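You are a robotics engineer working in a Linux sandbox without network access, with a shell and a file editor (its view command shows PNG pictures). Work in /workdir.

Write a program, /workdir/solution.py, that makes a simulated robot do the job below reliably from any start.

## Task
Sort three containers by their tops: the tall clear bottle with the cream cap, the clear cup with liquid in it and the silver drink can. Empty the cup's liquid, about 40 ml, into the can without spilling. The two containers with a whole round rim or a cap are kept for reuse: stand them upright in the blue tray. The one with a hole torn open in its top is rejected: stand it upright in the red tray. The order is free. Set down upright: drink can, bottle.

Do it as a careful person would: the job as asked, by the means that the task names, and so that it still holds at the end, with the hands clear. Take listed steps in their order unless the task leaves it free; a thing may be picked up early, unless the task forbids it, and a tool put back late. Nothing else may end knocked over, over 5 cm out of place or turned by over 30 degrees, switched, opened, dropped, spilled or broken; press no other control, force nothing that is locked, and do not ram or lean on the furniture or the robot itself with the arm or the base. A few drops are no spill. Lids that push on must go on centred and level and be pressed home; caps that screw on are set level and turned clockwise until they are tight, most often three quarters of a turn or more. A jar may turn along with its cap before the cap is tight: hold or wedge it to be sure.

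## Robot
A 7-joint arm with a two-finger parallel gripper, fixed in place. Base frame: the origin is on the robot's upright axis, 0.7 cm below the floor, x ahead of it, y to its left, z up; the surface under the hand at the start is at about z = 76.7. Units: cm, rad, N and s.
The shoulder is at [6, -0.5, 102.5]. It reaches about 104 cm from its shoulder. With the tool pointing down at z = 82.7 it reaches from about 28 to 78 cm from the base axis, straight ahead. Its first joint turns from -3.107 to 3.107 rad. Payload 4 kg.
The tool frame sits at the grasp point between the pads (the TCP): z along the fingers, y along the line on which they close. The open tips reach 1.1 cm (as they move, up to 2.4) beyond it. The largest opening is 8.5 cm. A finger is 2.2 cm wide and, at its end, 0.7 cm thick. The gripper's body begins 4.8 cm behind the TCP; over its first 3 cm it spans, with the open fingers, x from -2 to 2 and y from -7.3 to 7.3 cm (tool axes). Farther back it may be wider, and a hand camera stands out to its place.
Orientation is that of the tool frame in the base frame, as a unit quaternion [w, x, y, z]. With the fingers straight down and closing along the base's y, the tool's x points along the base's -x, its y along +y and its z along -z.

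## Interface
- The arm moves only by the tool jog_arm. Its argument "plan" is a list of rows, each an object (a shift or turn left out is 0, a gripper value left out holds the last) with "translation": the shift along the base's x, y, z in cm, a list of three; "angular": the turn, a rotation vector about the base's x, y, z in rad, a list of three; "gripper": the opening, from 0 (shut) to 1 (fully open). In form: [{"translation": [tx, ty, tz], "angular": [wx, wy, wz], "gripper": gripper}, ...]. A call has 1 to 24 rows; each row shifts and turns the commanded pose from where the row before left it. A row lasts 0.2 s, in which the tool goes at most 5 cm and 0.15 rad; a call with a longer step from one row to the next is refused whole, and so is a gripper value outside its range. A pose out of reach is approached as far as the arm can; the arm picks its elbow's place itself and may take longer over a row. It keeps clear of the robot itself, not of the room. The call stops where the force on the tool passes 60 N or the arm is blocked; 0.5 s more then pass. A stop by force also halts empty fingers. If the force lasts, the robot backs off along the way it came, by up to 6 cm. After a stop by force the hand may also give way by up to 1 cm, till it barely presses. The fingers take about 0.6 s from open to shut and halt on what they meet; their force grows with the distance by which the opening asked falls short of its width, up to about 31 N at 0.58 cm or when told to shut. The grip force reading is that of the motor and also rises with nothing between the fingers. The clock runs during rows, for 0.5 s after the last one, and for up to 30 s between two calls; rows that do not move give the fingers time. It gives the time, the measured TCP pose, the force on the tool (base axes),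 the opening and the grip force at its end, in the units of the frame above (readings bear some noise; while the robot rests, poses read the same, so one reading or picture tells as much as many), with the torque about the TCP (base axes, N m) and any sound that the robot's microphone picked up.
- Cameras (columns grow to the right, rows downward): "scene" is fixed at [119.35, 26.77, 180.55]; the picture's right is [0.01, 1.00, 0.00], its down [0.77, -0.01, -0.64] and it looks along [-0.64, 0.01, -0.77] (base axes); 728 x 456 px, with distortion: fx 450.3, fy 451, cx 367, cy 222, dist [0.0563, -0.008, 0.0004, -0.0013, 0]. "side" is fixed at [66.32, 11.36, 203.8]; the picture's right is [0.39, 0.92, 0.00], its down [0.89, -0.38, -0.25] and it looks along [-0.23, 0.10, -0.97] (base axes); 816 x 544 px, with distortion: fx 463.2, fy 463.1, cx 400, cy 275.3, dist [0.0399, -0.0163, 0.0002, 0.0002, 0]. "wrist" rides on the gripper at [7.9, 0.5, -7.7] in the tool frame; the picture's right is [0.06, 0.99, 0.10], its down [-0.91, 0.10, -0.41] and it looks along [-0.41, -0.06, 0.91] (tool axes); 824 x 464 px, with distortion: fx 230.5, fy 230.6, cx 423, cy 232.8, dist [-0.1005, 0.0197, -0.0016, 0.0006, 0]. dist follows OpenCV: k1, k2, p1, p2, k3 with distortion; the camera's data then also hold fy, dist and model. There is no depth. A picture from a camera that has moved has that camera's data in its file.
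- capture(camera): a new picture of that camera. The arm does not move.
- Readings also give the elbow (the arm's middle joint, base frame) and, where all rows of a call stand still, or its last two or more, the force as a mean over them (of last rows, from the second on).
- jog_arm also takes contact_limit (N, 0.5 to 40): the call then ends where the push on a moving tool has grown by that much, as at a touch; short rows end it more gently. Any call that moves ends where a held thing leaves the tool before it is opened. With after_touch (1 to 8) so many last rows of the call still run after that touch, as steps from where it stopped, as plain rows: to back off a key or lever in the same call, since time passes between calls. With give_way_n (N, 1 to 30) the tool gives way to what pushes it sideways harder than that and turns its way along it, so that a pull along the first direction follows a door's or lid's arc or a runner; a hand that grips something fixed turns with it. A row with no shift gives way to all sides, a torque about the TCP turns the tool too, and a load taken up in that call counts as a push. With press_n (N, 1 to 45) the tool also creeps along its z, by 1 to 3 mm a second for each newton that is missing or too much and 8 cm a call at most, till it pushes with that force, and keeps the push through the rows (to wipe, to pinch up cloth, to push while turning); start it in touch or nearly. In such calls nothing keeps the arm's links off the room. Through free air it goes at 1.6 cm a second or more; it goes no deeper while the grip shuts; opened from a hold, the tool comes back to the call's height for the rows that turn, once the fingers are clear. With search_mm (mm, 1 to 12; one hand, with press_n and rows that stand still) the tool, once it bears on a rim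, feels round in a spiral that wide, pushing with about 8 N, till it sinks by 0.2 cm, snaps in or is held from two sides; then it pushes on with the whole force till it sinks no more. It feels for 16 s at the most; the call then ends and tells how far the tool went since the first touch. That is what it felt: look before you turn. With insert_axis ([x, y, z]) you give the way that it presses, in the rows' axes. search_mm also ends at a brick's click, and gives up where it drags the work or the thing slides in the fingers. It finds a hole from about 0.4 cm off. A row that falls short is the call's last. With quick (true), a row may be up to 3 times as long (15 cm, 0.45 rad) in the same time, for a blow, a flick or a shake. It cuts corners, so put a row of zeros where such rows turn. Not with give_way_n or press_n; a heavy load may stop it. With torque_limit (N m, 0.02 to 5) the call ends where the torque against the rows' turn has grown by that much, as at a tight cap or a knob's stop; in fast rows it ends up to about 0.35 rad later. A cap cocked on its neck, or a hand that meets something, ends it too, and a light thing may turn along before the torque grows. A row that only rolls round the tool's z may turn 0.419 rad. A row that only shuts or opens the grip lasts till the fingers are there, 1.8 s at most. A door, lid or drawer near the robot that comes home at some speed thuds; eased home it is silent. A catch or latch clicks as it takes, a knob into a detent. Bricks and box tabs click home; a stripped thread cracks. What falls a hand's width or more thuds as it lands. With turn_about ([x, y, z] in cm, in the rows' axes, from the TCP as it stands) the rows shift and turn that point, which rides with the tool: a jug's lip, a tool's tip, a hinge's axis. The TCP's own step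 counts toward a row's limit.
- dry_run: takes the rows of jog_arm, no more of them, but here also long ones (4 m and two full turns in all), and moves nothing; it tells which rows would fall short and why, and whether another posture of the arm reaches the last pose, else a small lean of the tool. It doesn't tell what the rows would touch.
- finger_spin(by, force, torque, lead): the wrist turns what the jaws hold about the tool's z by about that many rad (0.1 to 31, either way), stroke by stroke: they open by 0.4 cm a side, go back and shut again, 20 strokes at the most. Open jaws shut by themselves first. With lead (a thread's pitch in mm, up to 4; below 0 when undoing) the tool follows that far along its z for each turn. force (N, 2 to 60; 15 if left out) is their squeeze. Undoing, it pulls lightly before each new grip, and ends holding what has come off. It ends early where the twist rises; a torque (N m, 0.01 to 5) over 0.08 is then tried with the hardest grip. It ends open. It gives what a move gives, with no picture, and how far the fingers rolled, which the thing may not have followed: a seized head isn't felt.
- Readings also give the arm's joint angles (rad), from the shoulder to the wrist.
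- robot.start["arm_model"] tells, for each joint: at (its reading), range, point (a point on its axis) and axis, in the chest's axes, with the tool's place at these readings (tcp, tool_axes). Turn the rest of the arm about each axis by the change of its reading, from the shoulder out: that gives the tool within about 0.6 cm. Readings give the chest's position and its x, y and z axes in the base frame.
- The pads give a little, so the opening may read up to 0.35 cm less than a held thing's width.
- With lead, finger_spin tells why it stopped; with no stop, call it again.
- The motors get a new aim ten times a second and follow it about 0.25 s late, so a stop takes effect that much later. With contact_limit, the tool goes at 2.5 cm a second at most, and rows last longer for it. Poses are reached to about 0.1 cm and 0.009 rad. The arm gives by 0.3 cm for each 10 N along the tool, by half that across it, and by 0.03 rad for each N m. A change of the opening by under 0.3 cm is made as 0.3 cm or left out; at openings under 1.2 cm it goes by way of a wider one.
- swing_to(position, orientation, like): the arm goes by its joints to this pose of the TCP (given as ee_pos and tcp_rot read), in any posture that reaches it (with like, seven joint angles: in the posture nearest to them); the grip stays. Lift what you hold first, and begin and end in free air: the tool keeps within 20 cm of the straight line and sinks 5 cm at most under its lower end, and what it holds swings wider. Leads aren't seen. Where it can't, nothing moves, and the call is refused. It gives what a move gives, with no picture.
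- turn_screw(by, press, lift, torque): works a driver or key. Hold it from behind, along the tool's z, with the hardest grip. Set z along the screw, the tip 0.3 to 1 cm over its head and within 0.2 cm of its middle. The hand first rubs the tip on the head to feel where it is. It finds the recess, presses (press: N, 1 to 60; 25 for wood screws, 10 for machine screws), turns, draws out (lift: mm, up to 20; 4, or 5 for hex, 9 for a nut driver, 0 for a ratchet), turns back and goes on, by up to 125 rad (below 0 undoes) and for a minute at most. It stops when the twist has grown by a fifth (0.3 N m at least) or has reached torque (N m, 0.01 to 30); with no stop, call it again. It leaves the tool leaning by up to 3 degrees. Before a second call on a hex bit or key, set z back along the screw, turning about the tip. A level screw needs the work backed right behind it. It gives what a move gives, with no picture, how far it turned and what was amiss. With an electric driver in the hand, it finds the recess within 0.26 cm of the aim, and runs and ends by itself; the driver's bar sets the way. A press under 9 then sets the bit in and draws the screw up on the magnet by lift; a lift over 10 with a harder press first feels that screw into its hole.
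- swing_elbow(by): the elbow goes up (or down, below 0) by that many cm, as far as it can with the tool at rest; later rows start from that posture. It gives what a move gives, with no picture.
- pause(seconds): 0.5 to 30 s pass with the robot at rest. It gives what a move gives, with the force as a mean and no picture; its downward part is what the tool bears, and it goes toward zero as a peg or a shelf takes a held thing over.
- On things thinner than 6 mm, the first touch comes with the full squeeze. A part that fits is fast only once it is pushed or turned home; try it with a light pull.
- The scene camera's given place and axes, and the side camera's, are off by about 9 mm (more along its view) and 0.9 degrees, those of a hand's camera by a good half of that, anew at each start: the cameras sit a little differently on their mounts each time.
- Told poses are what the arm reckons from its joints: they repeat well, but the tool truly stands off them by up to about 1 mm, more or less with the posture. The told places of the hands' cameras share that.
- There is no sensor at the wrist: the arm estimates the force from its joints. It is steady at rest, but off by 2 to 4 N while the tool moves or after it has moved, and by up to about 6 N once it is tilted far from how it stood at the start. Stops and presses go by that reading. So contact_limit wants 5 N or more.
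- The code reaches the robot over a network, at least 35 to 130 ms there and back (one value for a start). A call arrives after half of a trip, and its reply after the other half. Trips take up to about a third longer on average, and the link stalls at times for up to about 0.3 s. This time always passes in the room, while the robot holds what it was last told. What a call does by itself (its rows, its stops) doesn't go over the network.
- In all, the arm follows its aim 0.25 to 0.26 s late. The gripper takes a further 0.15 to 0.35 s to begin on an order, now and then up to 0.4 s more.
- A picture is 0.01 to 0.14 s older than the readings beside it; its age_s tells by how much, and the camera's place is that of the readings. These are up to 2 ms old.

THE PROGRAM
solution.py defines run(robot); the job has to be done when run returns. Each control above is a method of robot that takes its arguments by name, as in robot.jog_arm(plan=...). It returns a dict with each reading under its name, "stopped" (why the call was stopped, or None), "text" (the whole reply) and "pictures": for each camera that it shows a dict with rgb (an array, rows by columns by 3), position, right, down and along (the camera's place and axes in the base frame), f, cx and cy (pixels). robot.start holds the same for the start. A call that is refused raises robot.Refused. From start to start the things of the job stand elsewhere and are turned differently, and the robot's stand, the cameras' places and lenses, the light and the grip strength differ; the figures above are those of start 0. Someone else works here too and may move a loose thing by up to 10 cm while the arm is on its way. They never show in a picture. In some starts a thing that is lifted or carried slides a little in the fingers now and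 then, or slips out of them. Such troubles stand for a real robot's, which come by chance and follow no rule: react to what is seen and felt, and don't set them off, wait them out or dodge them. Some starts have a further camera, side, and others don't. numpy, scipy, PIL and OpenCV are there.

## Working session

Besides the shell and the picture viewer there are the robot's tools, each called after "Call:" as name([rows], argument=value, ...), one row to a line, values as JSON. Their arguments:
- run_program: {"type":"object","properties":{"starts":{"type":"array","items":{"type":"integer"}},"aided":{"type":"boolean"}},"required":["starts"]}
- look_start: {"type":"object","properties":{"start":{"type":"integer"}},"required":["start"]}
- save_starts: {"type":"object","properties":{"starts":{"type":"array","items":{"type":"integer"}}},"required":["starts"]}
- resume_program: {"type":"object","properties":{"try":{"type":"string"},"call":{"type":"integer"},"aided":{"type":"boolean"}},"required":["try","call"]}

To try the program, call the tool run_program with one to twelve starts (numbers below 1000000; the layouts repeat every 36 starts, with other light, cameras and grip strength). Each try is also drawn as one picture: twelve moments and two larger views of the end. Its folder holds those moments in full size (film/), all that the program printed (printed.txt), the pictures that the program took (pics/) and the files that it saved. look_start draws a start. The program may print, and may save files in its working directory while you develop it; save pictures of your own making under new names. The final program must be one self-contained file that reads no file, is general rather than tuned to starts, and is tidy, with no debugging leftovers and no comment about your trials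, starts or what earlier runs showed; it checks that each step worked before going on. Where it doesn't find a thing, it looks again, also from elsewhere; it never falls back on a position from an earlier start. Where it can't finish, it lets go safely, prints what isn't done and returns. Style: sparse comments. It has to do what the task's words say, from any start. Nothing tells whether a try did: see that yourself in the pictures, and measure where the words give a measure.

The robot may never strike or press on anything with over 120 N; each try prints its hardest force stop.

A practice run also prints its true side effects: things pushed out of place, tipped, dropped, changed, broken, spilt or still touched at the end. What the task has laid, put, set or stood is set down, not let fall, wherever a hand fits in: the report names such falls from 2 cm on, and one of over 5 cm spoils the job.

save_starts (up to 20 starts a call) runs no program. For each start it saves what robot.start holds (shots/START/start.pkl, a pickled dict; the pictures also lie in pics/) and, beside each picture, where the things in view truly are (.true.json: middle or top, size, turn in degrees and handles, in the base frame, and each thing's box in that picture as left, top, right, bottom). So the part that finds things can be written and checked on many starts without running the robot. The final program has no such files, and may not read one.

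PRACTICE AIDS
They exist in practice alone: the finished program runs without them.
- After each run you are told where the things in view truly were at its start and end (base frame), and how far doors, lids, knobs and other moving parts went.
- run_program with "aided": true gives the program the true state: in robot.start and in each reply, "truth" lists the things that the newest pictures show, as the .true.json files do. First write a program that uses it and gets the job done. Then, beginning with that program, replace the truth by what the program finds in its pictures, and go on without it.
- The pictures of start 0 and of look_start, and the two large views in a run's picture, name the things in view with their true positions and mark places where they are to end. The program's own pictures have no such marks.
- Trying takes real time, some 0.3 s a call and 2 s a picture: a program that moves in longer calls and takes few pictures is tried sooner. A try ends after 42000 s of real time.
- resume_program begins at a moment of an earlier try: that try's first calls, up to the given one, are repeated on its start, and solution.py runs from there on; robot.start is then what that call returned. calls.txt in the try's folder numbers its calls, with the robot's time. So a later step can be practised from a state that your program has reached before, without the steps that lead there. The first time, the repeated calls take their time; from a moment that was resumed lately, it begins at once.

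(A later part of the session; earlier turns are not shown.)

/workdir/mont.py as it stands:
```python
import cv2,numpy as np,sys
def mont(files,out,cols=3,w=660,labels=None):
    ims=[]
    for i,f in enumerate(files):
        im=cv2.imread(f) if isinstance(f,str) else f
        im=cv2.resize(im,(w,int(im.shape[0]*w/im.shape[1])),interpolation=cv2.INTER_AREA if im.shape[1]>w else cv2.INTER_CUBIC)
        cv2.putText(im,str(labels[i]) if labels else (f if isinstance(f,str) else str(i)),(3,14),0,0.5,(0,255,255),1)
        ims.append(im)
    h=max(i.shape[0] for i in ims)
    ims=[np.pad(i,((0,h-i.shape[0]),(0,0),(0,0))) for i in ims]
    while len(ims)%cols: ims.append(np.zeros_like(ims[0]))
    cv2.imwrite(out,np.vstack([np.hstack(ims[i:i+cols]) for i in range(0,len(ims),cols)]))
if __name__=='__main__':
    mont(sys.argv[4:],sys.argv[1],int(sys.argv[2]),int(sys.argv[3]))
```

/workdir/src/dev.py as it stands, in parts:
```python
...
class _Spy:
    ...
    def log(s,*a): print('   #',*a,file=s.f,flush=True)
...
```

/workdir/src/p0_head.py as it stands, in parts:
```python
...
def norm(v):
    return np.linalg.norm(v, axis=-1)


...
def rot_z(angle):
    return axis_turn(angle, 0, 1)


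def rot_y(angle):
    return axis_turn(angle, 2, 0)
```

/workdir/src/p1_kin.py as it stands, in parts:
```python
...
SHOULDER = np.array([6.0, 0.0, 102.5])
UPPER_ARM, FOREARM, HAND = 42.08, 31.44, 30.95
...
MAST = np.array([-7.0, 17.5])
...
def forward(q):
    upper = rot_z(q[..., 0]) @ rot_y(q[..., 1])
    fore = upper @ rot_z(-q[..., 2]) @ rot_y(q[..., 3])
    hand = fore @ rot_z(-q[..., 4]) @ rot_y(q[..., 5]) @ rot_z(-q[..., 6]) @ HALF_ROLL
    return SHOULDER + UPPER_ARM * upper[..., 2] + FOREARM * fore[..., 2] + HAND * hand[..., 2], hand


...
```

```bash
cd /workdir && cat > cs.py <<'EOF'
import sys,glob,re,os
for d in sorted(glob.glob('runs/'+sys.argv[1]+'*')):
    L=open(d+'/log.txt').read().split('\n');out=[];on=False;g=None
    for l in L:
        m=re.search(r' g ([\d.]+) ([\d.]+)',l)
        if m: g=f"{m[1]}/{m[2]}"
        if 'capture approach can' in l: on=1
        if 'capture stand can' in l: on=0
        if not on: continue
        if 'find_rise' in l: out.append(g+'^'+l.split('-> ')[1]);on=2;tail=[]
        elif 'capture ease' in l:
            on=1
            while out and '^' not in out[-1]: out.pop()
        elif on==2:
            if m and float(m[1])<5.8: out.append(m[2]+('L' if 'left the tool' in l else 'T' if 'STOP' in l else ''))
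            if 'touch_down' in l: out.append('td'+l.split('-> ')[1])
            if 'find_seat' in l: out.append('seat'+l.split('-> ')[1].replace(' ',''))
            m=re.search(r'capture .* can \[[^]]*\] tilt (\d+) rel (\[[^]]*\])',l)
            if m: out.append('t'+m[1]+m[2].replace(' ',''))
    print(d[5:],*out,open(d+'/printed.txt').read().strip().replace('\n',' '))
EOF
python3 cs.py 019; python3 plantest.py | grep "NO"; grep -c "left the tool" runs/019*/log.txt; grep -h "REFUSED\|DRY\|heard" runs/019*/log.txt | cut -c1-200
```

```text
019_start0 5.72/0.1^0.0 5.61/0.2^0.0 5.52/0.2^0.0 5.39/0.1^0.0 5.37/1.4^1.2 0.9 1.6 1.2 t0[0.0,0.1,-4.3] 1.2 1.8 2.2 td-0.4 
019_start2 5.71/0.1^0.0 5.64/0.1^0.0 5.51/0.1^0.0 5.44/0.0^0.0 5.37/2.7^1.05 2.3 2.7 2.8 t0[0.3,0.1,-4.4] 2.4 2.7 2.8T td-0.03 
019_start3 5.71/0.2^0.0 5.65/0.0^0.0 5.52/0.0^0.0 5.44/0.1^0.0 5.35/1.1^1.2 1.3 1.7 1.1 t0[0.4,0.3,-4.4] 1.5 1.7 1.6 td-0.4 
019_start30 5.74/0.1^0.0 5.62/0.0^0.0 5.51/0.1^0.0 5.47/1.3^1.2 1.6 1.1 1.7 1.7 t0[-0.0,0.7,-4.5] 1.3 1.3 2.0 td-0.4 
019_start4 5.68/0.1^0.0 5.59/0.6^0.0 5.47/0.2^0.0 5.41/1.5^1.05 1.3 1.3 1.3 t1[0.5,0.1,-4.4] 1.9 0.9 3.5 td-0.4 
019_start8 5.67/0.1^0.0 5.61/0.1^0.0 5.48/0.1^0.0 5.48/2.0^1.2 2.2 1.9 2.5 t0[-0.3,0.6,-4.4] 1.7 2.3 2.9 td-0.4 
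2 cup (-89,48,0.6) (-93,48,1.4) (-69,48,1.0) can (-71,58,0.3) (-50,58,0.2) NOTRAYLOOK bottle (-30,45,0.1) (-60,45,0.9) 1.0
3 cup (69,48,0.3-) (-83,48,1.1) (-60,48,0.9) can (-61,58,0.2) (-40,58,0.2) NOTRAYLOOK bottle (-30,45,0.1) (-50,45,0.4) 1.0
9 cup (79,48,0.5) (83,48,1.4) (-40,48,0.7-) can (-71,58,0.4-) (-40,58,0.3-) NOTRAYLOOK bottle (-20,45,0.2-) (-50,45,0.5-) 1.0
runs/019_start0/log.txt:0
runs/019_start2/log.txt:0
runs/019_start3/log.txt:0
runs/019_start30/log.txt:0
runs/019_start4/log.txt:0
runs/019_start8/log.txt:0
   # REFUSED swing_to it found no way there; nothing moved
   # REFUSED swing_to it found no way there; nothing moved
   # REFUSED swing_to it found no way there; nothing moved
   # REFUSED swing_to it found no way there; nothing moved
   # REFUSED swing_to it found no way there; nothing moved
   # REFUSED swing_to it found no way there; nothing moved
   # DRY would fall short: row 3, 4, 5, 6, 7, 8, 9, 10, 11, 12, 13, 14, 15, 16 (row 3: the arm would meet the robot's body; short by 1.1 cm and 0.017 rad; another posture of the arm reaches the last p
   # REFUSED swing_to it found no way there; nothing moved
   # DRY would fall short: row 3, 4, 5, 6, 7, 8, 9, 10, 11, 12, 13, 14, 15, 16 (row 3: the arm would meet the robot's body; short by 1.1 cm and 0.017 rad; another posture of the arm reaches the last p
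   # REFUSED swing_to it found no way there; nothing moved
   # DRY would fall short: row 4, 5, 6, 7, 8, 9, 10, 11, 12, 13 (row 4: the arm would meet the robot's body; short by 3.0 cm and 0.07 rad; another posture of the arm reaches the last pose)
   # REFUSED swing_to it found no way there; nothing moved
   # DRY would fall short: row 4, 5, 6, 7, 8, 9, 10, 11, 12, 13 (row 4: the arm would meet the robot's body; short by 3.0 cm and 0.07 rad; another posture of the arm reaches the last pose)
   # REFUSED swing_to it found no way there; nothing moved
   # DRY would fall short: row 4, 5, 6, 7, 8, 9, 10, 11, 12, 13 (row 4: the arm would meet the robot's body; short by 3.0 cm and 0.07 rad; another posture of the arm reaches the last pose)
```

```bash
cd /workdir && for d in runs/019*; do echo == $d; grep -B2 -A3 "REFUSED" $d/log.txt | sed -E 's/ F \[[^]]*\]//; s/, /,/g; s/row [0-9,]* \(/(/' | cut -c1-150; done
```

```text
== runs/019_start0
== runs/019_start2
203 jog_arm 420.0 [85.37,8.73,110.93] g 3.2 67.4 q [0.29,0.81,0.01,0.72,0.55,1.03,-0.84]  
204 swing_to 423.4 [46.41,39.01,111.04] g 3.2 68.2 q [1.25,0.5,0.15,1.28,0.74,1.36,-1.66]  
   # REFUSED swing_to it found no way there; nothing moved
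207 jog_arm 429.8 [16.45,28.6,110.97] g 3.2 68.2 q [1.41,0.24,-0.53,1.71,0.68,1.8,-2.37]  
   # enter [] -> station turn -60 pitch 45 cost 0.86 q[2.09,0.2,0.3,1.73,0.58,1.68,-2.21]
210 capture place bottle bottle [16.4,28.6,102.6] tilt 0 rel [-0.1,-0.0,-8.4]
== runs/019_start3
106 swing_to 257.6 [54.45,15.81,101.79] g 6.68 21.5 q [-0.02,0.41,0.12,1.71,-0.89,1.12,1.89]  
107 swing_to 260.6 [54.66,35.81,101.77] g 6.68 22.2 q [0.66,0.36,0.24,1.8,-0.94,0.5,1.21]  
   # REFUSED swing_to it found no way there; nothing moved
110 jog_arm 263.8 [44.41,43.47,101.78] g 6.68 21.9 q [1.74,0.43,1.02,1.89,-0.44,0.32,0.04]  
   # REFUSED swing_to it found no way there; nothing moved
113 jog_arm 269.2 [27.76,27.91,101.8] g 6.68 21.2 q [1.78,0.01,0.26,2.24,0.92,0.97,-1.96]  
   # enter [] -> station turn -29 pitch 48 cost 1.24 q[1.52,0.02,0.0,2.23,-2.22,-0.98,1.18]
116 capture place cup cup [27.7,27.9,101.7] tilt 1 rel [-0.1,0.0,-0.1]
--
210 jog_arm 429.0 [83.36,15.14,110.14] g 3.19 39.4 q [0.38,0.77,0.04,0.81,0.55,0.98,-0.87]  
211 swing_to 432.0 [45.85,40.07,110.2] g 3.19 39.8 q [1.27,0.45,0.15,1.39,0.75,1.23,-1.6]  
   # REFUSED swing_to it found no way there; nothing moved
214 jog_arm 438.2 [18.56,31.11,110.26] g 3.19 39.8 q [1.33,0.18,-0.59,1.81,0.78,1.61,-2.18]  
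   # enter [] -> station turn -50 pitch 45 cost 0.39 q[1.97,0.14,0.15,1.83,0.7,1.52,-2.09]
217 capture place bottle bottle [18.6,31.1,101.9] tilt 0 rel [0.0,-0.0,-8.3]
== runs/019_start30
== runs/019_start4
== runs/019_start8
106 swing_to 254.1 [52.49,1.23,101.11] g 6.89 30.6 q [-0.34,0.34,0.13,1.84,-0.89,1.12,1.99]  
107 swing_to 257.6 [58.86,25.53,101.05] g 6.89 30.3 q [0.51,0.32,0.24,1.88,-0.95,0.4,1.16]  
   # REFUSED swing_to it found no way there; nothing moved
110 jog_arm 260.9 [46.5,39.69,101.13] g 6.89 30.9 q [1.85,0.56,1.25,1.89,-0.51,0.4,-0.12]  
   # REFUSED swing_to it found no way there; nothing moved
   # DRY would fall short: (row 3: the arm would meet the robot's body; short by 1.1 cm and 0.017 rad; another posture of the arm reaches the last pos
   # REFUSED swing_to it found no way there; nothing moved
   # DRY would fall short: (row 3: the arm would meet the robot's body; short by 1.1 cm and 0.017 rad; another posture of the arm reaches the last pos
   # REFUSED swing_to it found no way there; nothing moved
   # DRY would fall short: (row 4: the arm would meet the robot's body; short by 3.0 cm and 0.07 rad; another posture of the arm reaches the last pose
   # REFUSED swing_to it found no way there; nothing moved
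   # DRY would fall short: (row 4: the arm would meet the robot's body; short by 3.0 cm and 0.07 rad; another posture of the arm reaches the last pose
   # REFUSED swing_to it found no way there; nothing moved
   # DRY would fall short: (row 4: the arm would meet the robot's body; short by 3.0 cm and 0.07 rad; another posture of the arm reaches the last pose
121 swing_to 266.6 [43.05,15.06,101.08] g 6.8 20.3 q [1.1,-0.16,0.87,2.38,-0.71,0.26,1.08]  
122 swing_to 269.0 [37.76,10.42,101.04] g 6.68 19.3 q [0.73,-0.22,0.88,2.4,-0.82,0.66,1.67]  
```

```bash
cd /workdir && cat > tmp.py <<'EOF'
from ds import *
import re,json
def geo(q):
    q=np.array(q);up=rot_z(q[0])@rot_y(q[1]);e=SHOULDER+UPPER_ARM*up[:,2];w=e+FOREARM*(up@rot_z(-q[2])@rot_y(q[3]))[:,2];p=forward(q)[0]
    P=np.r_[np.linspace(SHOULDER,e,20),np.linspace(e,w,20),np.linspace(w,p,20)];d=norm(P[:,:2]-MAST);k=d.argmin()
    return round(d[k],1),k,P[k].round(0).tolist()
for kind in('swing_to','jog_arm'):
  R=set()
  for f in glob.glob('runs/*/log.txt'):
    for l in open(f):
        m=re.match(r'\d+ '+kind+r' .* q (\[[^]]*\])',l)
        if m: g=geo(json.loads(m[1]));R.add((g[0],g[1],str(g[2])))
  print(kind,*[f"{a}/{b}/{c}" for a,b,c in sorted(R)[:12]],sep='\n  ')
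print(geo([2.09,0.2,0.3,1.73,0.58,1.68,-2.21]),geo([1.97,0.14,0.15,1.83,0.7,1.52,-2.09]),geo([1.52,0.02,0.0,2.23,-2.22,-0.98,1.18]),geo([1.74,0.43,1.02,1.89,-0.44,0.32,0.04]),geo([1.85,0.56,1.25,1.89,-0.51,0.4,-0.12]))
EOF
python3 tmp.py; sed -n '/^103 /,/^140 /p' runs/019_start8/log.txt | grep -v "REFUSED\|DRY" | sed -E 's/ F \[[^]]*\]//; s/, /,/g' | cut -c1-140
```

```text
swing_to
  9.4/32/[2.0, 20.0, 139.0]
  10.1/31/[3.0, 20.0, 136.0]
  10.8/31/[4.0, 18.0, 137.0]
  11.0/31/[4.0, 18.0, 137.0]
  11.6/27/[3.0, 23.0, 133.0]
  12.1/18/[5.0, 18.0, 138.0]
  12.3/18/[5.0, 18.0, 138.0]
  12.3/19/[5.0, 18.0, 140.0]
  12.5/19/[5.0, 18.0, 140.0]
  12.9/23/[6.0, 18.0, 139.0]
  13.2/14/[6.0, 18.0, 128.0]
  13.2/18/[6.0, 17.0, 139.0]
jog_arm
  7.7/17/[0.0, 19.0, 134.0]
  9.7/11/[3.0, 19.0, 117.0]
  9.9/11/[3.0, 19.0, 117.0]
  9.9/30/[2.0, 22.0, 138.0]
  10.0/19/[3.0, 17.0, 141.0]
  10.0/19/[3.0, 18.0, 141.0]
  10.1/10/[3.0, 19.0, 113.0]
  10.3/10/[3.0, 20.0, 112.0]
  10.5/28/[3.0, 21.0, 139.0]
  10.7/28/[3.0, 21.0, 139.0]
  11.8/19/[5.0, 18.0, 140.0]
  12.1/14/[5.0, 18.0, 127.0]
(np.float64(6.6), np.int64(28), [-1.0, 19.0, 139.0]) (np.float64(7.5), np.int64(29), [0.0, 19.0, 138.0]) (np.float64(13.9), np.int64(32), [7.0, 16.0, 132.0]) (np.float64(10.0), np.int64(19), [3.0, 17.0, 141.0]) (np.float64(7.7), np.int64(17), [0.0, 19.0, 134.0])
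103 jog_arm 250.2 [33.38,-13.57,101.07] g 6.89 31.0 q [-0.95,0.36,0.03,1.81,-0.51,1.54,2.51]  
105 capture pour cup [33.3,-13.7,100.3] tilt 1 rel [-0.1,-0.2,-0.8]
   # find_seat ['cup[32.17,-8.86,81.41]'] -> [-0.23,-0.12,2.26]
   # best_place [] -> [0.41,[0.13,-0.24,2.26]]
106 swing_to 254.1 [52.49,1.23,101.11] g 6.89 30.6 q [-0.34,0.34,0.13,1.84,-0.89,1.12,1.99]  
107 swing_to 257.6 [58.86,25.53,101.05] g 6.89 30.3 q [0.51,0.32,0.24,1.88,-0.95,0.4,1.16]  
110 jog_arm 260.9 [46.5,39.69,101.13] g 6.89 30.9 q [1.85,0.56,1.25,1.89,-0.51,0.4,-0.12]  
121 swing_to 266.6 [43.05,15.06,101.08] g 6.8 20.3 q [1.1,-0.16,0.87,2.38,-0.71,0.26,1.08]  
122 swing_to 269.0 [37.76,10.42,101.04] g 6.68 19.3 q [0.73,-0.22,0.88,2.4,-0.82,0.66,1.67]  
123 swing_to 270.8 [33.48,8.84,101.08] g 6.68 18.9 q [0.46,-0.13,0.87,2.35,-0.77,1.02,2.02]  
   # enter [] -> station turn 29 pitch 48 cost 4.12 q[0.49,-0.1,0.9,2.34,-0.79,1.02,2.04]
126 capture place cup cup [33.3,8.7,100.8] tilt 2 rel [-0.2,-0.1,-0.3]
   # find_tray ['blue tray[36.85,22.85,79.23] h27'] -> blue tray[36.9,22.82,79.23] h27
127 jog_arm 275.6 [40.97,25.22,101.06] g 6.68 19.1 q [0.72,0.07,0.53,2.22,-1.09,0.7,1.76]  
128 jog_arm 283.0 [40.97,25.19,84.45] g 6.68 19.1 q [0.61,0.58,0.52,2.44,-1.93,0.9,2.75]  
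129 jog_arm 287.6 [40.96,25.27,79.16] g 6.68 18.9 q [0.6,0.79,0.5,2.46,-2.09,1.04,2.94] STOP stopped in row 20: the force on the tool change
   # touch_down [] -> -0.31
130 jog_arm 289.0 [40.96,25.27,79.16] g 7.48 0.1 q [0.6,0.79,0.5,2.46,-2.09,1.04,2.94]  
131 jog_arm 290.6 [40.96,25.27,79.16] g 8.48 0.0 q [0.6,0.79,0.5,2.46,-2.09,1.04,2.94]  
132 jog_arm 294.5 [40.95,25.17,102.27] g 8.48 0.1 q [0.73,0.04,0.52,2.19,-1.03,0.71,1.68]  
134 capture stand cup cup [40.7,25.1,78.8] tilt 0 rel [-0.2,-0.1,-23.5]
   # best_place [] -> [0.68,[40.95,25.05,81.73]]
   # spot_thing ['cup[40.95,24.93,81.73]'] -> [40.93,25.04,81.73]
135 swing_to 300.0 [35.91,-1.22,108.92] g 8.48 0.0 q [-0.55,0.04,0.04,1.84,-0.52,1.5,2.05]  
   # enter [] -> station turn 80 pitch 58 cost 0.40 q[-0.58,0.04,0.0,1.83,-0.52,1.5,2.04]
138 capture approach can
   # best_place [] -> [0.72,[36.02,-0.94,90.01]]
   # spot_thing ['can[36.02,-0.82,90.01]'] -> [35.97,-0.94,90.01]
139 jog_arm 308.1 [35.86,-1.3,93.5] g 8.48 0.2 q [-0.56,0.26,0.03,2.15,-0.61,1.05,2.36]  
141 capture approach can
   # best_place [] -> [0.76,[36.09,-0.94,90.01]]
   # spot_thing ['can[35.97,-0.94,90.01]'] -> [36.06,-0.91,90.01]
142 jog_arm 312.9 [35.9,-1.34,87.16] g 8.48 0.1 q [-0.58,0.41,0.0,2.24,-0.71,0.86,2.52]  
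143 jog_arm 314.8 [35.9,-1.34,87.15] g 6.09 0.0 q [-0.58,0.41,0.0,2.24,-0.71,0.86,2.52]  
144 jog_arm 316.0 [35.9,-1.34,87.15] g 5.67 0.0 q [-0.58,0.41,0.0,2.24,-0.71,0.86,2.52]  
146 capture ease_on can
147 jog_arm 318.4 [35.92,-1.39,88.34] g 5.67 0.0 q [-0.58,0.38,0.01,2.22,-0.69,0.9,2.49]  
148 pause 321.0 [35.91,-1.39,88.33] g 5.67 0.1 q [-0.58,0.38,0.01,2.22,-0.69,0.9,2.49]  
150 capture ease_on can
   # find_rise ['can[36.06,-0.91,90.01]'] -> 0.0
151 jog_arm 323.1 [35.91,-1.39,88.33] g 5.67 0.1 q [-0.58,0.38,0.01,2.22,-0.69,0.9,2.49]  
152 jog_arm 324.7 [35.92,-1.39,88.33] g 6.49 0.0 q [-0.58,0.38,0.01,2.22,-0.69,0.9,2.49]  
153 jog_arm 326.1 [35.91,-1.36,87.16] g 6.49 0.1 q [-0.59,0.41,-0.0,2.23,-0.71,0.86,2.52]  
154 jog_arm 327.5 [35.92,-1.36,87.16] g 6.01 0.1 q [-0.59,0.41,0.0,2.23,-0.71,0.86,2.52]  
155 jog_arm 328.7 [35.92,-1.36,87.16] g 5.61 0.0 q [-0.59,0.41,0.0,2.23,-0.71,0.86,2.52]  
157 capture ease_on can
158 jog_arm 331.2 [35.91,-1.36,88.31] g 5.61 0.0 q [-0.58,0.38,0.0,2.22,-0.69,0.9,2.49]  
159 pause 333.7 [35.91,-1.37,88.29] g 5.61 0.1 q [-0.58,0.38,0.0,2.22,-0.69,0.9,2.49]  
161 capture ease_on can
   # find_rise ['can[36.06,-0.91,90.01]'] -> 0.0
162 jog_arm 335.9 [35.91,-1.37,88.29] g 5.61 0.0 q [-0.58,0.38,0.0,2.22,-0.69,0.9,2.49]  
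163 jog_arm 337.2 [35.91,-1.37,88.29] g 6.4 0.1 q [-0.58,0.38,0.0,2.22,-0.69,0.9,2.49]  
164 jog_arm 338.6 [35.92,-1.35,87.09] g 6.4 0.1 q [-0.59,0.42,-0.0,2.23,-0.71,0.86,2.52]  
165 jog_arm 340.0 [35.92,-1.36,87.1] g 5.88 0.0 q [-0.59,0.42,-0.0,2.23,-0.71,0.86,2.52]  
166 jog_arm 341.1 [35.93,-1.35,87.1] g 5.52 0.3 q [-0.59,0.42,-0.0,2.23,-0.71,0.86,2.52]  
168 capture ease_on can can [36.0,-0.7,82.7] tilt 0 rel [0.1,0.7,-4.4]
169 jog_arm 343.7 [35.95,-1.35,88.35] g 5.48 0.1 q [-0.58,0.38,0.0,2.22,-0.69,0.9,2.48]  
170 pause 346.3 [35.95,-1.35,88.34] g 5.48 0.1 q [-0.58,0.38,0.0,2.22,-0.69,0.9,2.49]  
172 capture ease_on can
   # find_rise ['can[36.06,-0.91,90.01]'] -> 0.0
173 jog_arm 348.4 [35.95,-1.35,88.34] g 5.48 0.3 q [-0.58,0.38,0.0,2.22,-0.69,0.9,2.49]  
174 jog_arm 349.8 [35.95,-1.35,88.34] g 6.28 0.0 q [-0.58,0.38,0.0,2.22,-0.69,0.9,2.48]  
175 jog_arm 351.1 [35.93,-1.32,87.09] g 6.28 0.1 q [-0.59,0.42,-0.01,2.23,-0.71,0.86,2.52]  
176 jog_arm 352.5 [35.94,-1.33,87.09] g 5.8 0.0 q [-0.59,0.42,-0.01,2.23,-0.71,0.86,2.52]  
177 jog_arm 353.6 [35.94,-1.33,87.09] g 5.48 2.2 q [-0.59,0.42,-0.01,2.23,-0.71,0.86,2.52]  
179 capture ease_on can
180 jog_arm 356.1 [35.97,-1.39,88.32] g 5.48 1.8 q [-0.59,0.38,0.0,2.22,-0.69,0.9,2.48]  
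181 pause 358.7 [35.97,-1.39,88.31] g 5.48 2.0 q [-0.59,0.38,-0.0,2.22,-0.69,0.9,2.48]  
183 capture ease_on can can [36.0,-0.7,84.0] tilt 0 rel [0.0,0.7,-4.3]
   # find_rise ['can[36.06,-0.91,90.01]'] -> 1.2
184 jog_arm 361.6 [35.93,-1.35,90.27] g 5.48 2.2 q [-0.58,0.34,0.0,2.2,-0.65,0.95,2.43]  
185 jog_arm 365.0 [35.95,-1.3,108.89] g 5.48 1.9 q [-0.56,0.04,0.02,1.83,-0.52,1.5,2.05]  
186 swing_to 368.1 [39.36,31.52,108.83] g 5.48 2.5 q [0.35,0.29,-0.06,1.52,-0.55,1.34,1.67]  
   # enter [] -> station turn 50 pitch 58 cost 0.25 q[0.39,0.29,0.0,1.53,-0.57,1.35,1.69]
189 capture place can can [39.1,32.0,104.5] tilt 0 rel [-0.3,0.6,-4.4]
   # find_tray ['red tray[32.71,48.59,79.35] h59'] -> red tray[32.83,48.53,79.35] h59
190 jog_arm 372.9 [32.81,48.23,108.89] g 5.48 1.7 q [0.71,0.39,-0.12,1.39,-0.5,1.16,1.28]  
191 jog_arm 380.2 [32.86,48.21,92.49] g 5.48 2.3 q [0.66,0.56,-0.18,1.69,-0.61,0.74,1.56]  
192 jog_arm 385.6 [32.89,48.24,87.38] g 5.48 2.9 q [0.63,0.65,-0.24,1.75,-0.66,0.61,1.66]  
   # touch_down [] -> -0.4
193 jog_arm 386.9 [32.82,48.23,87.09] g 5.96 0.1 q [0.63,0.65,-0.24,1.75,-0.66,0.61,1.66]  
194 jog_arm 388.5 [32.82,48.23,87.09] g 8.53 0.0 q [0.63,0.65,-0.24,1.75,-0.66,0.61,1.66]  
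195 jog_arm 391.4 [32.85,48.23,102.33] g 8.53 0.0 q [0.69,0.44,-0.15,1.54,-0.53,0.98,1.38]  
197 capture stand can can [32.6,48.7,83.1] tilt 0 rel [-0.2,0.5,-19.2]
   # best_place [] -> [0.79,[32.83,48.71,90.4]]
   # spot_thing ['can[32.71,48.59,90.4]'] -> [32.82,48.7,90.4]
198 swing_to 395.9 [88.27,13.89,109.53] g 8.53 0.1 q [0.18,0.86,0.41,0.68,-0.8,1.0,0.73]  
   # enter [] -> station turn 20 pitch 45 cost 0.33 q[0.18,0.88,0.45,0.66,-0.84,1.01,0.73]
201 capture approach bottle
   # best_place [] -> [0.81,[88.25,13.93,94.68]]
   # spot_thing ['bottle[88.25,13.93,94.68]'] -> [88.24,13.98,94.68]
202 jog_arm 402.4 [88.24,13.94,98.17] g 8.53 0.0 q [0.18,0.91,0.31,0.96,-0.9,0.73,0.97]  
204 capture approach bottle
   # best_place [] -> [0.81,[88.36,13.98,94.68]]
   # spot_thing ['bottle[88.24,13.98,94.68]'] -> [88.29,13.95,94.68]
205 jog_arm 406.5 [88.27,14.0,93.28] g 8.53 0.1 q [0.15,0.95,0.24,1.02,-0.95,0.62,1.07]  
206 jog_arm 408.3 [88.28,14.0,93.32] g 3.67 0.0 q [0.15,0.95,0.24,1.02,-0.95,0.63,1.07]  
207 jog_arm 409.8 [88.26,13.98,93.41] g 3.15 27.0 q [0.15,0.95,0.24,1.02,-0.95,0.63,1.07]  
208 jog_arm 411.6 [88.26,13.97,95.27] g 3.15 27.3 q [0.16,0.93,0.27,0.99,-0.92,0.67,1.02]  
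209 jog_arm 414.4 [88.33,13.92,109.52] g 3.15 26.9 q [0.17,0.87,0.41,0.67,-0.8,1.01,0.72]  
210 swing_to 417.8 [64.54,-1.2,109.54] g 3.15 26.6 q [-0.38,0.5,0.03,1.32,-0.83,1.28,1.64]  
211 swing_to 420.2 [35.21,2.9,109.52] g 3.15 27.0 q [-0.9,0.23,-0.44,1.76,-0.54,1.64,2.24]  
   # enter [] -> station turn 60 pitch 45 cost 0.76 q[-0.9,0.22,-0.45,1.77,-0.55,1.64,2.23]
214 capture place bottle bottle [35.2,2.9,101.2] tilt 1 rel [-0.0,0.0,-8.3]
   # find_tray ['blue tray[36.9,22.82,79.23] h27'] -> blue tray[36.85,22.79,79.23] h27
215 jog_arm 425.0 [32.75,20.71,109.6] g 3.15 27.3 q [-0.63,0.05,-0.62,1.96,-0.76,1.36,1.98]  
216 jog_arm 430.6 [32.82,20.75,97.33] g 3.15 26.8 q [-0.57,0.3,-0.65,2.2,-0.78,0.93,2.2]  
217 jog_arm 434.4 [32.82,20.72,92.6] g 3.15 26.7 q [-0.54,0.44,-0.65,2.26,-0.81,0.76,2.31] STOP stopped in row 16: the force on the tool cha
   # touch_down [] -> 0.27
218 jog_arm 435.9 [32.82,20.71,92.6] g 3.76 0.1 q [-0.54,0.44,-0.65,2.26,-0.81,0.76,2.31]  
219 jog_arm 437.9 [32.83,20.71,92.6] g 8.53 0.1 q [-0.54,0.44,-0.65,2.26,-0.81,0.76,2.31]  
220 jog_arm 440.0 [32.77,20.71,102.28] g 8.53 0.1 q [-0.61,0.18,-0.65,2.12,-0.76,1.11,2.1]  
222 capture stand bottle bottle [32.7,20.6,84.2] tilt 0 rel [-0.1,-0.1,-18.0]
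   # best_place [] -> [0.81,[32.91,20.51,93.73]]
   # spot_thing ['bottle[32.79,20.75,93.73]'] -> [32.97,20.55,93.73]
223 swing_to 443.8 [40.78,14.83,105.73] g 8.53 0.1 q [0.1,0.2,-0.02,1.66,-0.34,1.37,1.87]  
   # enter [] -> station turn 65 pitch 70 cost 0.44 q[0.13,0.2,0.0,1.66,-0.35,1.37,1.87]
226 capture inspect bottle
227 jog_arm 447.8 [26.82,13.05,105.67] g 8.53 0.0 q [0.07,-0.24,-0.03,2.09,-0.37,1.25,1.5]  
229 capture inspect bottle
   # sightings ['bottleNone'] -> [[32.92,20.59,93.83]]
   # inspect ['bottle[32.91,20.6,93.73]'] -> []
   # find_tray ['blue tray[36.85,22.79,79.23] h27'] -> blue tray[36.91,22.91,79.23] h27
230 swing_to 452.5 [40.88,43.55,102.36] g 8.53 0.0 q [0.61,0.53,-0.18,1.28,-0.25,1.22,1.29]  
   # enter [] -> station turn 38 pitch 70 cost 0.63 q[0.63,0.53,-0.15,1.28,-0.27,1.22,1.3]
233 capture inspect can
234 jog_arm 456.5 [27.24,40.83,102.34] g 8.53 0.0 q [0.83,0.2,-0.16,1.78,-0.2,0.88,0.69]  
236 capture inspect can
   # sightings ['canNone'] -> [[32.75,48.74,90.57]]
   # find_hole [] -> [1.08,0.72,-0.0]
   # inspect ['can[32.77,48.77,90.4]'] -> []
   # find_tray ['red tray[32.83,48.53,79.35] h59'] -> red tray[32.73,48.62,79.35] h59
237 swing_to 461.4 [46.02,16.85,99.32] g 8.53 0.1 q [-0.06,0.31,-0.28,1.75,-0.29,1.03,1.47]  
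   # enter [] -> station turn 38 pitch 70 cost 0.63 q[-0.07,0.3,-0.3,1.75,-0.29,1.03,1.46]
240 capture inspect cup
241 jog_arm 465.6 [32.48,20.3,99.26] g 8.53 0.0 q [0.07,-0.06,-0.35,2.17,-0.34,0.78,0.9]  
243 capture inspect cup
   # sightings ['cupNone'] -> [[40.92,25.07,81.86]]
   # inspect ['cup[40.92,25.08,81.73]'] -> []
   # find_tray ['blue tray[36.91,22.91,79.23] h27'] -> blue tray[36.95,22.88,79.23] h27
244 jog_arm 469.1 [32.53,20.3,102.32] g 8.53 0.0 q [0.07,-0.1,-0.34,2.09,-0.33,0.9,0.88]  
   # cpu 65.606495029
```

View /workdir/runs/019_start8/film.png

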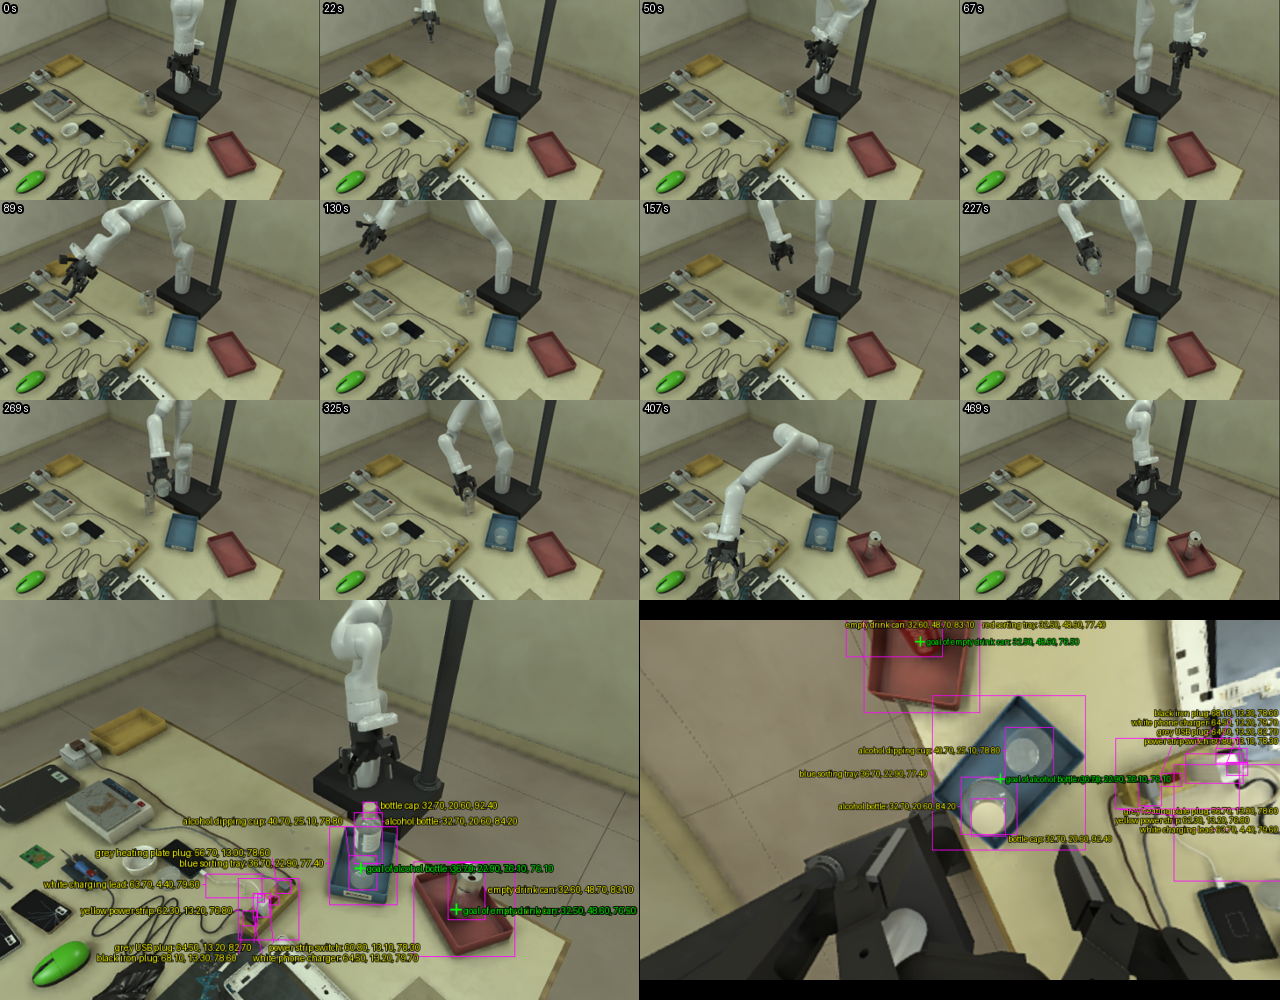

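```bash
cd /workdir && cat mk.sh && wc -l src/*.py && cat src/p0_head.py src/p1_kin.py
```

```text
cat src/p0_head.py src/p1_kin.py src/p2_vis.py src/p2b_find.py src/p3_job.py > lib.py
if [ "$1" = final ]; then cp lib.py solution.py; else cat lib.py src/dev.py > solution.py; fi
  171 src/aided_job.py
   71 src/dev.py
   42 src/exp_can.py
   39 src/exp_can2.py
   96 src/p0_head.py
  206 src/p1_kin.py
  130 src/p2_vis.py
  175 src/p2b_find.py
  478 src/p3_job.py
 1408 total
"""Empty the cup into the can, then stand cup and bottle in the blue tray and the can in the red one.

Lengths are in cm; headings, pitches and tilts are in degrees.
"""
from contextlib import suppress
from dataclasses import dataclass, field, replace
from itertools import combinations, product

import cv2
import numpy as np
from scipy.optimize import least_squares
from scipy.sparse import coo_matrix
from scipy.sparse.csgraph import connected_components
from scipy.spatial.transform import Rotation

UP = np.array([0.0, 0.0, 1.0])


class Trouble(Exception):
    """A step did not work out."""


@dataclass(eq=False)
class Tray:
    """A tray, placed by the middle of its rim and the heading of its long side."""
    name: str
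    colour: tuple  # weights of log red, green and blue that set it off
    half: np.ndarray = field(default_factory=lambda: np.array([10.45, 7.2]))
    height: float = 4.0
    depth: float = 3.55
    top: np.ndarray = None
    heading: float = 0.0

    def outside(self, points):
        """Level distance beyond the rim; negative inside."""
        d = np.abs(((points - self.top) @ rot_z(np.radians(self.heading)))[..., :2]) - self.half
        return norm(np.maximum(d, 0)) + np.minimum(d.max(-1), 0)


@dataclass(eq=False)
class Thing:
    """An upright round container, placed by the middle of its top."""
    name: str
    tray: Tray
    rings: tuple  # (depth below the top, radius) of its round edges, the top first
    girth: float
    height: float
    seat: tuple  # its top when held: ahead of, beside and above the TCP
    width: float
    pitches: tuple  # of the fingers, the best first
    frail: bool = False
    top: np.ndarray = None

    @property
    def radius(self):
        return self.rings[0][1]

    def balls(self, top):
        return [np.r_[top - depth * UP, min(self.girth, self.radius + 0.4 * depth) + 0.2]
                for depth in np.arange(0.8, self.height - 2, 1.5)]


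def norm(v):
    return np.linalg.norm(v, axis=-1)


def unit(v):
    return v / np.maximum(norm(v), 1e-9)[..., None]


def wrap(degrees):
    return (degrees + 180) % 360 - 180


def level(heading):
    a = np.radians(heading)
    return np.stack([np.cos(a), np.sin(a), np.zeros_like(a)], -1)


def axis_turn(angle, i, j):
    m = np.zeros(np.shape(angle) + (3, 3))
    m[..., 3 - i - j, 3 - i - j] = 1
    m[..., i, i] = m[..., j, j] = np.cos(angle)
    m[..., j, i] = np.sin(angle)
    m[..., i, j] = -np.sin(angle)
    return m


def rot_z(angle):
    return axis_turn(angle, 0, 1)


def rot_y(angle):
    return axis_turn(angle, 2, 0)


# ---------------------------------------------------------------- the arm

SHOULDER = np.array([6.0, 0.0, 102.5])
UPPER_ARM, FOREARM, HAND = 42.08, 31.44, 30.95
JOINT_ENDS = np.array([3.054, 2.199, 3.054, 2.531, 3.054, 2.042, 3.054])
ELBOW_TWISTS = np.linspace(-1.05, 1.05, 15)
MAST = np.array([-7.0, 17.5])
CAMERA = np.array([7.9, 0.0, -7.8])
OPEN = 8.5
HALF_ROLL = np.diag([-1.0, -1.0, 1.0])


def bearing(p):
    return np.degrees(np.arctan2(p[1] - SHOULDER[1], p[0] - SHOULDER[0]))


def tool(heading, pitch):
    """Tool axes for fingers that point `pitch` below the level and close level, the camera on top."""
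    return rot_z(np.radians(heading)) @ rot_y(np.radians(90.0 + pitch)) @ HALF_ROLL


def heading_of(R):
    return np.degrees(np.arctan2(R[..., 0, 1], -R[..., 1, 1]))


def forward(q):
    upper = rot_z(q[..., 0]) @ rot_y(q[..., 1])
    fore = upper @ rot_z(-q[..., 2]) @ rot_y(q[..., 3])
    hand = fore @ rot_z(-q[..., 4]) @ rot_y(q[..., 5]) @ rot_z(-q[..., 6]) @ HALF_ROLL
    return SHOULDER + UPPER_ARM * upper[..., 2] + FOREARM * fore[..., 2] + HAND * hand[..., 2], hand


def postures(poses):
    """Joint angles and their strain for each pose, over the elbow twists and both bends of the wrist."""
    p, R = (np.array(x)[:, None] for x in zip(*poses))
    wrist = p - HAND * R[..., 2] - SHOULDER
    span, out = norm(wrist), np.maximum(norm(wrist[..., :2]), 1e-6)
    q4 = np.arccos(np.clip((span ** 2 - UPPER_ARM ** 2 - FOREARM ** 2) / (2 * UPPER_ARM * FOREARM), -1, 1))
    q3 = np.tile(ELBOW_TWISTS, 2)
    bend = np.repeat([1, -1], len(ELBOW_TWISTS))
    skew = np.arcsin(np.clip(FOREARM * np.sin(q4) * np.sin(q3) / out, -1, 1))
    q1 = np.arctan2(wrist[..., 1], wrist[..., 0]) + skew
    q2 = (np.arctan2(out * np.cos(skew), wrist[..., 2])
          - np.arctan2(FOREARM * np.sin(q4) * np.cos(q3), UPPER_ARM + FOREARM * np.cos(q4)))
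    upper = rot_z(q1) @ rot_y(q2)
    m = np.swapaxes(upper @ rot_z(-q3) @ rot_y(q4), -1, -2) @ R @ HALF_ROLL
    q5 = -np.arctan2(bend * m[..., 1, 2], bend * m[..., 0, 2])
    q6 = bend * np.arccos(np.clip(m[..., 2, 2], -1, 1))
    q7 = -np.arctan2(bend * m[..., 2, 1], -bend * m[..., 2, 0])
    q = np.stack(np.broadcast_arrays(q1, q2, q3, q4, q5, q6, q7), -1)

    margin = JOINT_ENDS - np.abs(q)
    margin[..., 3] = np.minimum(2 * margin[..., 3], q4 - 0.2)
    elbow = SHOULDER + UPPER_ARM * upper[..., 2]
    strain = (3 * (np.maximum(0, 1 - margin / 0.6) ** 2).sum(-1) + 0.5 * q3 ** 2
              + np.maximum(0, 1 - np.abs(q6) / 0.35) + np.maximum(0, 2 - out / 10))
    barred = ((margin.min(-1) < 0.1) | (np.abs(skew) > 1.1) | (out < 10) | (elbow[..., 2] < SHOULDER[2] + 3)
              | (norm(elbow[..., :2] - MAST) < 12) | (norm(wrist[..., :2] + SHOULDER[:2] - MAST) < 14))
    return q, np.where(barred, np.inf, strain)


@dataclass(eq=False)
class Station:
    """Poses that the arm can run through in one posture."""
    poses: list
    joints: np.ndarray
    cost: float
    heading: float
    pitch: float


def stations(poses, cost, heading, pitch):
    if not np.isfinite(cost):
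        return []
    q, strain = postures(poses)
    jump = np.abs(np.diff(q, axis=0)).max((0, 2), initial=0)
    total = np.where(jump < 1.0, cost + strain.max(0) + jump, np.inf)
    best = total.reshape(-1, 5).argmin(1) + np.arange(0, len(total), 5)
    return [Station(poses, q[:, k], total[k], heading, pitch) for k in best if np.isfinite(total[k])]


def swing_cost(q0, q1, laden):
    cost = 0.15 * np.abs(q1 - q0).sum(-1)
    if not laden:
        return cost
    upright = forward(q0)[1][..., 2, :]
    cosine = np.min([(forward(q0 + s * (q1 - q0))[1][..., 2, :] * upright).sum(-1) for s in (0.25, 0.5, 0.75)], 0)
    lean = np.degrees(np.arccos(np.clip(cosine, -1, 1)))
    return np.where(lean < 30, cost + lean / 15, np.inf)


def rank(q, stages, laden):
    """The first stage's stations from which a held thing can go on through the later stages, best first."""
    if not all(stages):
        return []
    ahead = np.array([s.cost for s in stages[-1]])
    for here, there in zip(stages[-2::-1], stages[:0:-1]):
        entries, pitches = np.array([s.joints[0] for s in there]), np.array([s.pitch for s in there])
        ahead = np.array([s.cost + np.min(swing_cost(s.joints[0], entries[pitches == s.pitch], True)
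                                          + ahead[pitches == s.pitch], initial=np.inf) for s in here])
    ahead = ahead + swing_cost(q, np.array([s.joints[0] for s in stages[0]]), laden)
    return [stages[0][k] for k in np.argsort(ahead) if np.isfinite(ahead[k])]


def hand_balls(opening):
    """Balls (x, y, z, radius) in the tool frame that cover fingers, gripper, camera and wrist."""
    h = opening / 2
    finger = [(h + 0.35, z, 0.45) for z in (2.1 - 0.27 * h, 0.3, -0.7, -1.8)]
    finger += [(h + 1.0, -3.2, 1.0), (0.6 * h + 3.2, -5.0, 1.4), (0.4 * h + 4.1, -7.0, 1.5), (3.8, -9.0, 2.2)]
    balls = [(x, side * y, z, r) for y, z, r in finger for x in (-0.7, 0.7) for side in (-1, 1)]
    balls += [(x, y, -5.9, 1.1) for x in (-1, 1) for y in (-3, -1, 1, 3)]
    balls += [(0, 0, -12, 4.2), (0, 0, -17, 4.8), (0, 0, -22, 5), (0, 0, -27, 5.2), (0, 0, -32, 6),
              (7.9, 0, -8.7, 2.2), (5.5, 2.5, -18, 2.5), (5.5, -2.5, -18, 2.5)]
    return np.array(balls)


class Arm:
    """The robot's controls; keeps the commanded pose, on which the rows build."""

    def __init__(self, robot):
        self.robot = robot
        self.reading = robot.start
        self.p, self.R = self.measured()

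    @property
    def joints(self):
        return np.array(self.reading["joint angles"])

    @property
    def squeeze(self):
        return self.reading["grip_force"]

    @property
    def slipped(self):
        return "left the tool" in (self.reading["stopped"] or "")

    def measured(self):
        w, x, y, z = self.reading["tcp_rot"]
        return np.array(self.reading["ee_pos"], float), Rotation.from_quat([x, y, z, w]).as_matrix()

    def arrived(self, p, R):
        at, axes = self.measured()
        there = (not self.reading["stopped"] and norm(at - p) < 0.5
                 and Rotation.from_matrix(R @ axes.T).magnitude() < 0.04)
        self.p, self.R = (p, R) if there else (at, axes)
        return there

    def rows(self, poses):
        before = [(self.p, self.R)] + poses[:-1]
        return [{"translation": (p - p0).tolist(), "angular": Rotation.from_matrix(R @ R0.T).as_rotvec().tolist()}
                for (p0, R0), (p, R) in zip(before, poses)]

    def reaches(self, poses):
        return not poses or "fall short" not in self.robot.dry_run(plan=self.rows(poses))["text"]

    def follow(self, poses, **options):
        for k in range(0, len(poses), 24):
            part = poses[k:k + 24]
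            self.reading = self.robot.jog_arm(plan=self.rows(part), **options)
            if not self.arrived(*part[-1]):
                return False
        return True

    def line(self, p, R, step, arc=0.0):
        """Poses that ease in and out on the way to a pose, straight or bent by `arc` rad round the shoulder."""
        shift = SHOULDER + rot_z(-arc) @ (p - SHOULDER) - self.p
        turn = Rotation.from_matrix(rot_z(-arc) @ R @ self.R.T).as_rotvec()
        count = int(max((norm(shift) + 80 * abs(arc)) / step, (norm(turn) + abs(arc)) / 0.09)) + 2
        shares = (1 - np.cos(np.linspace(0, np.pi, count + 1)[1:])) / 2
        return [(SHOULDER + rot_z(s * arc) @ (self.p + s * shift - SHOULDER),
                 rot_z(s * arc) @ Rotation.from_rotvec(s * turn).as_matrix() @ self.R) for s in shares]

    def move(self, p, R=None, step=1.5, **options):
        return self.follow(self.line(p, self.R if R is None else R, step), **options)

    def sweep(self, p, R):
        poses = self.line(p, R, 2.8, np.radians(wrap(bearing(p) - bearing(self.p))))
        return self.reaches(poses[::-(len(poses) // 24 + 1)][::-1]) and self.follow(poses)

    def swing(self, p, R, q, pitch=None, splits=3):
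        """Go by the joints, in legs short enough to hold the height and, with `pitch`, a held thing upright."""
        shares = np.array([[0.25], [0.5], [0.75]])
        way, axes = forward(self.joints + shares * (q - self.joints))
        off = way - (self.p + shares * (p - self.p))
        leans = pitch is not None and (axes[:, 2] @ R[2]).min() < np.cos(np.radians(7))
        if splits and (leans or off[:, 2].min() < -1.5 or norm(off).max() > 12):
            via = way[1] - off[1, 2] * UP, axes[1] if pitch is None else tool(heading_of(axes[1]), pitch)
            (choices,), (strain,) = postures([via])
            gap = np.where(np.isfinite(strain), norm(choices - (self.joints + q) / 2), np.inf)
            if gap.min() < 1.2:
                return (self.swing(*via, choices[gap.argmin()], pitch, splits - 1)
                        and self.swing(p, R, q, pitch, splits - 1))
        x, y, z, w = Rotation.from_matrix(R).as_quat().tolist()
        try:
            self.reading = self.robot.swing_to(position=p.tolist(), orientation=[w, x, y, z], like=q.tolist())
        except self.robot.Refused:
            return self.sweep(p, R)
        return self.arrived(p, R)

    def grip(self, *openings):
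        for opening in openings:
            self.reading = self.robot.jog_arm(plan=[{"gripper": float(opening) / OPEN}, {}, {}])

    def rest(self, seconds=0.5):
        self.reading = self.robot.pause(seconds=seconds)
```

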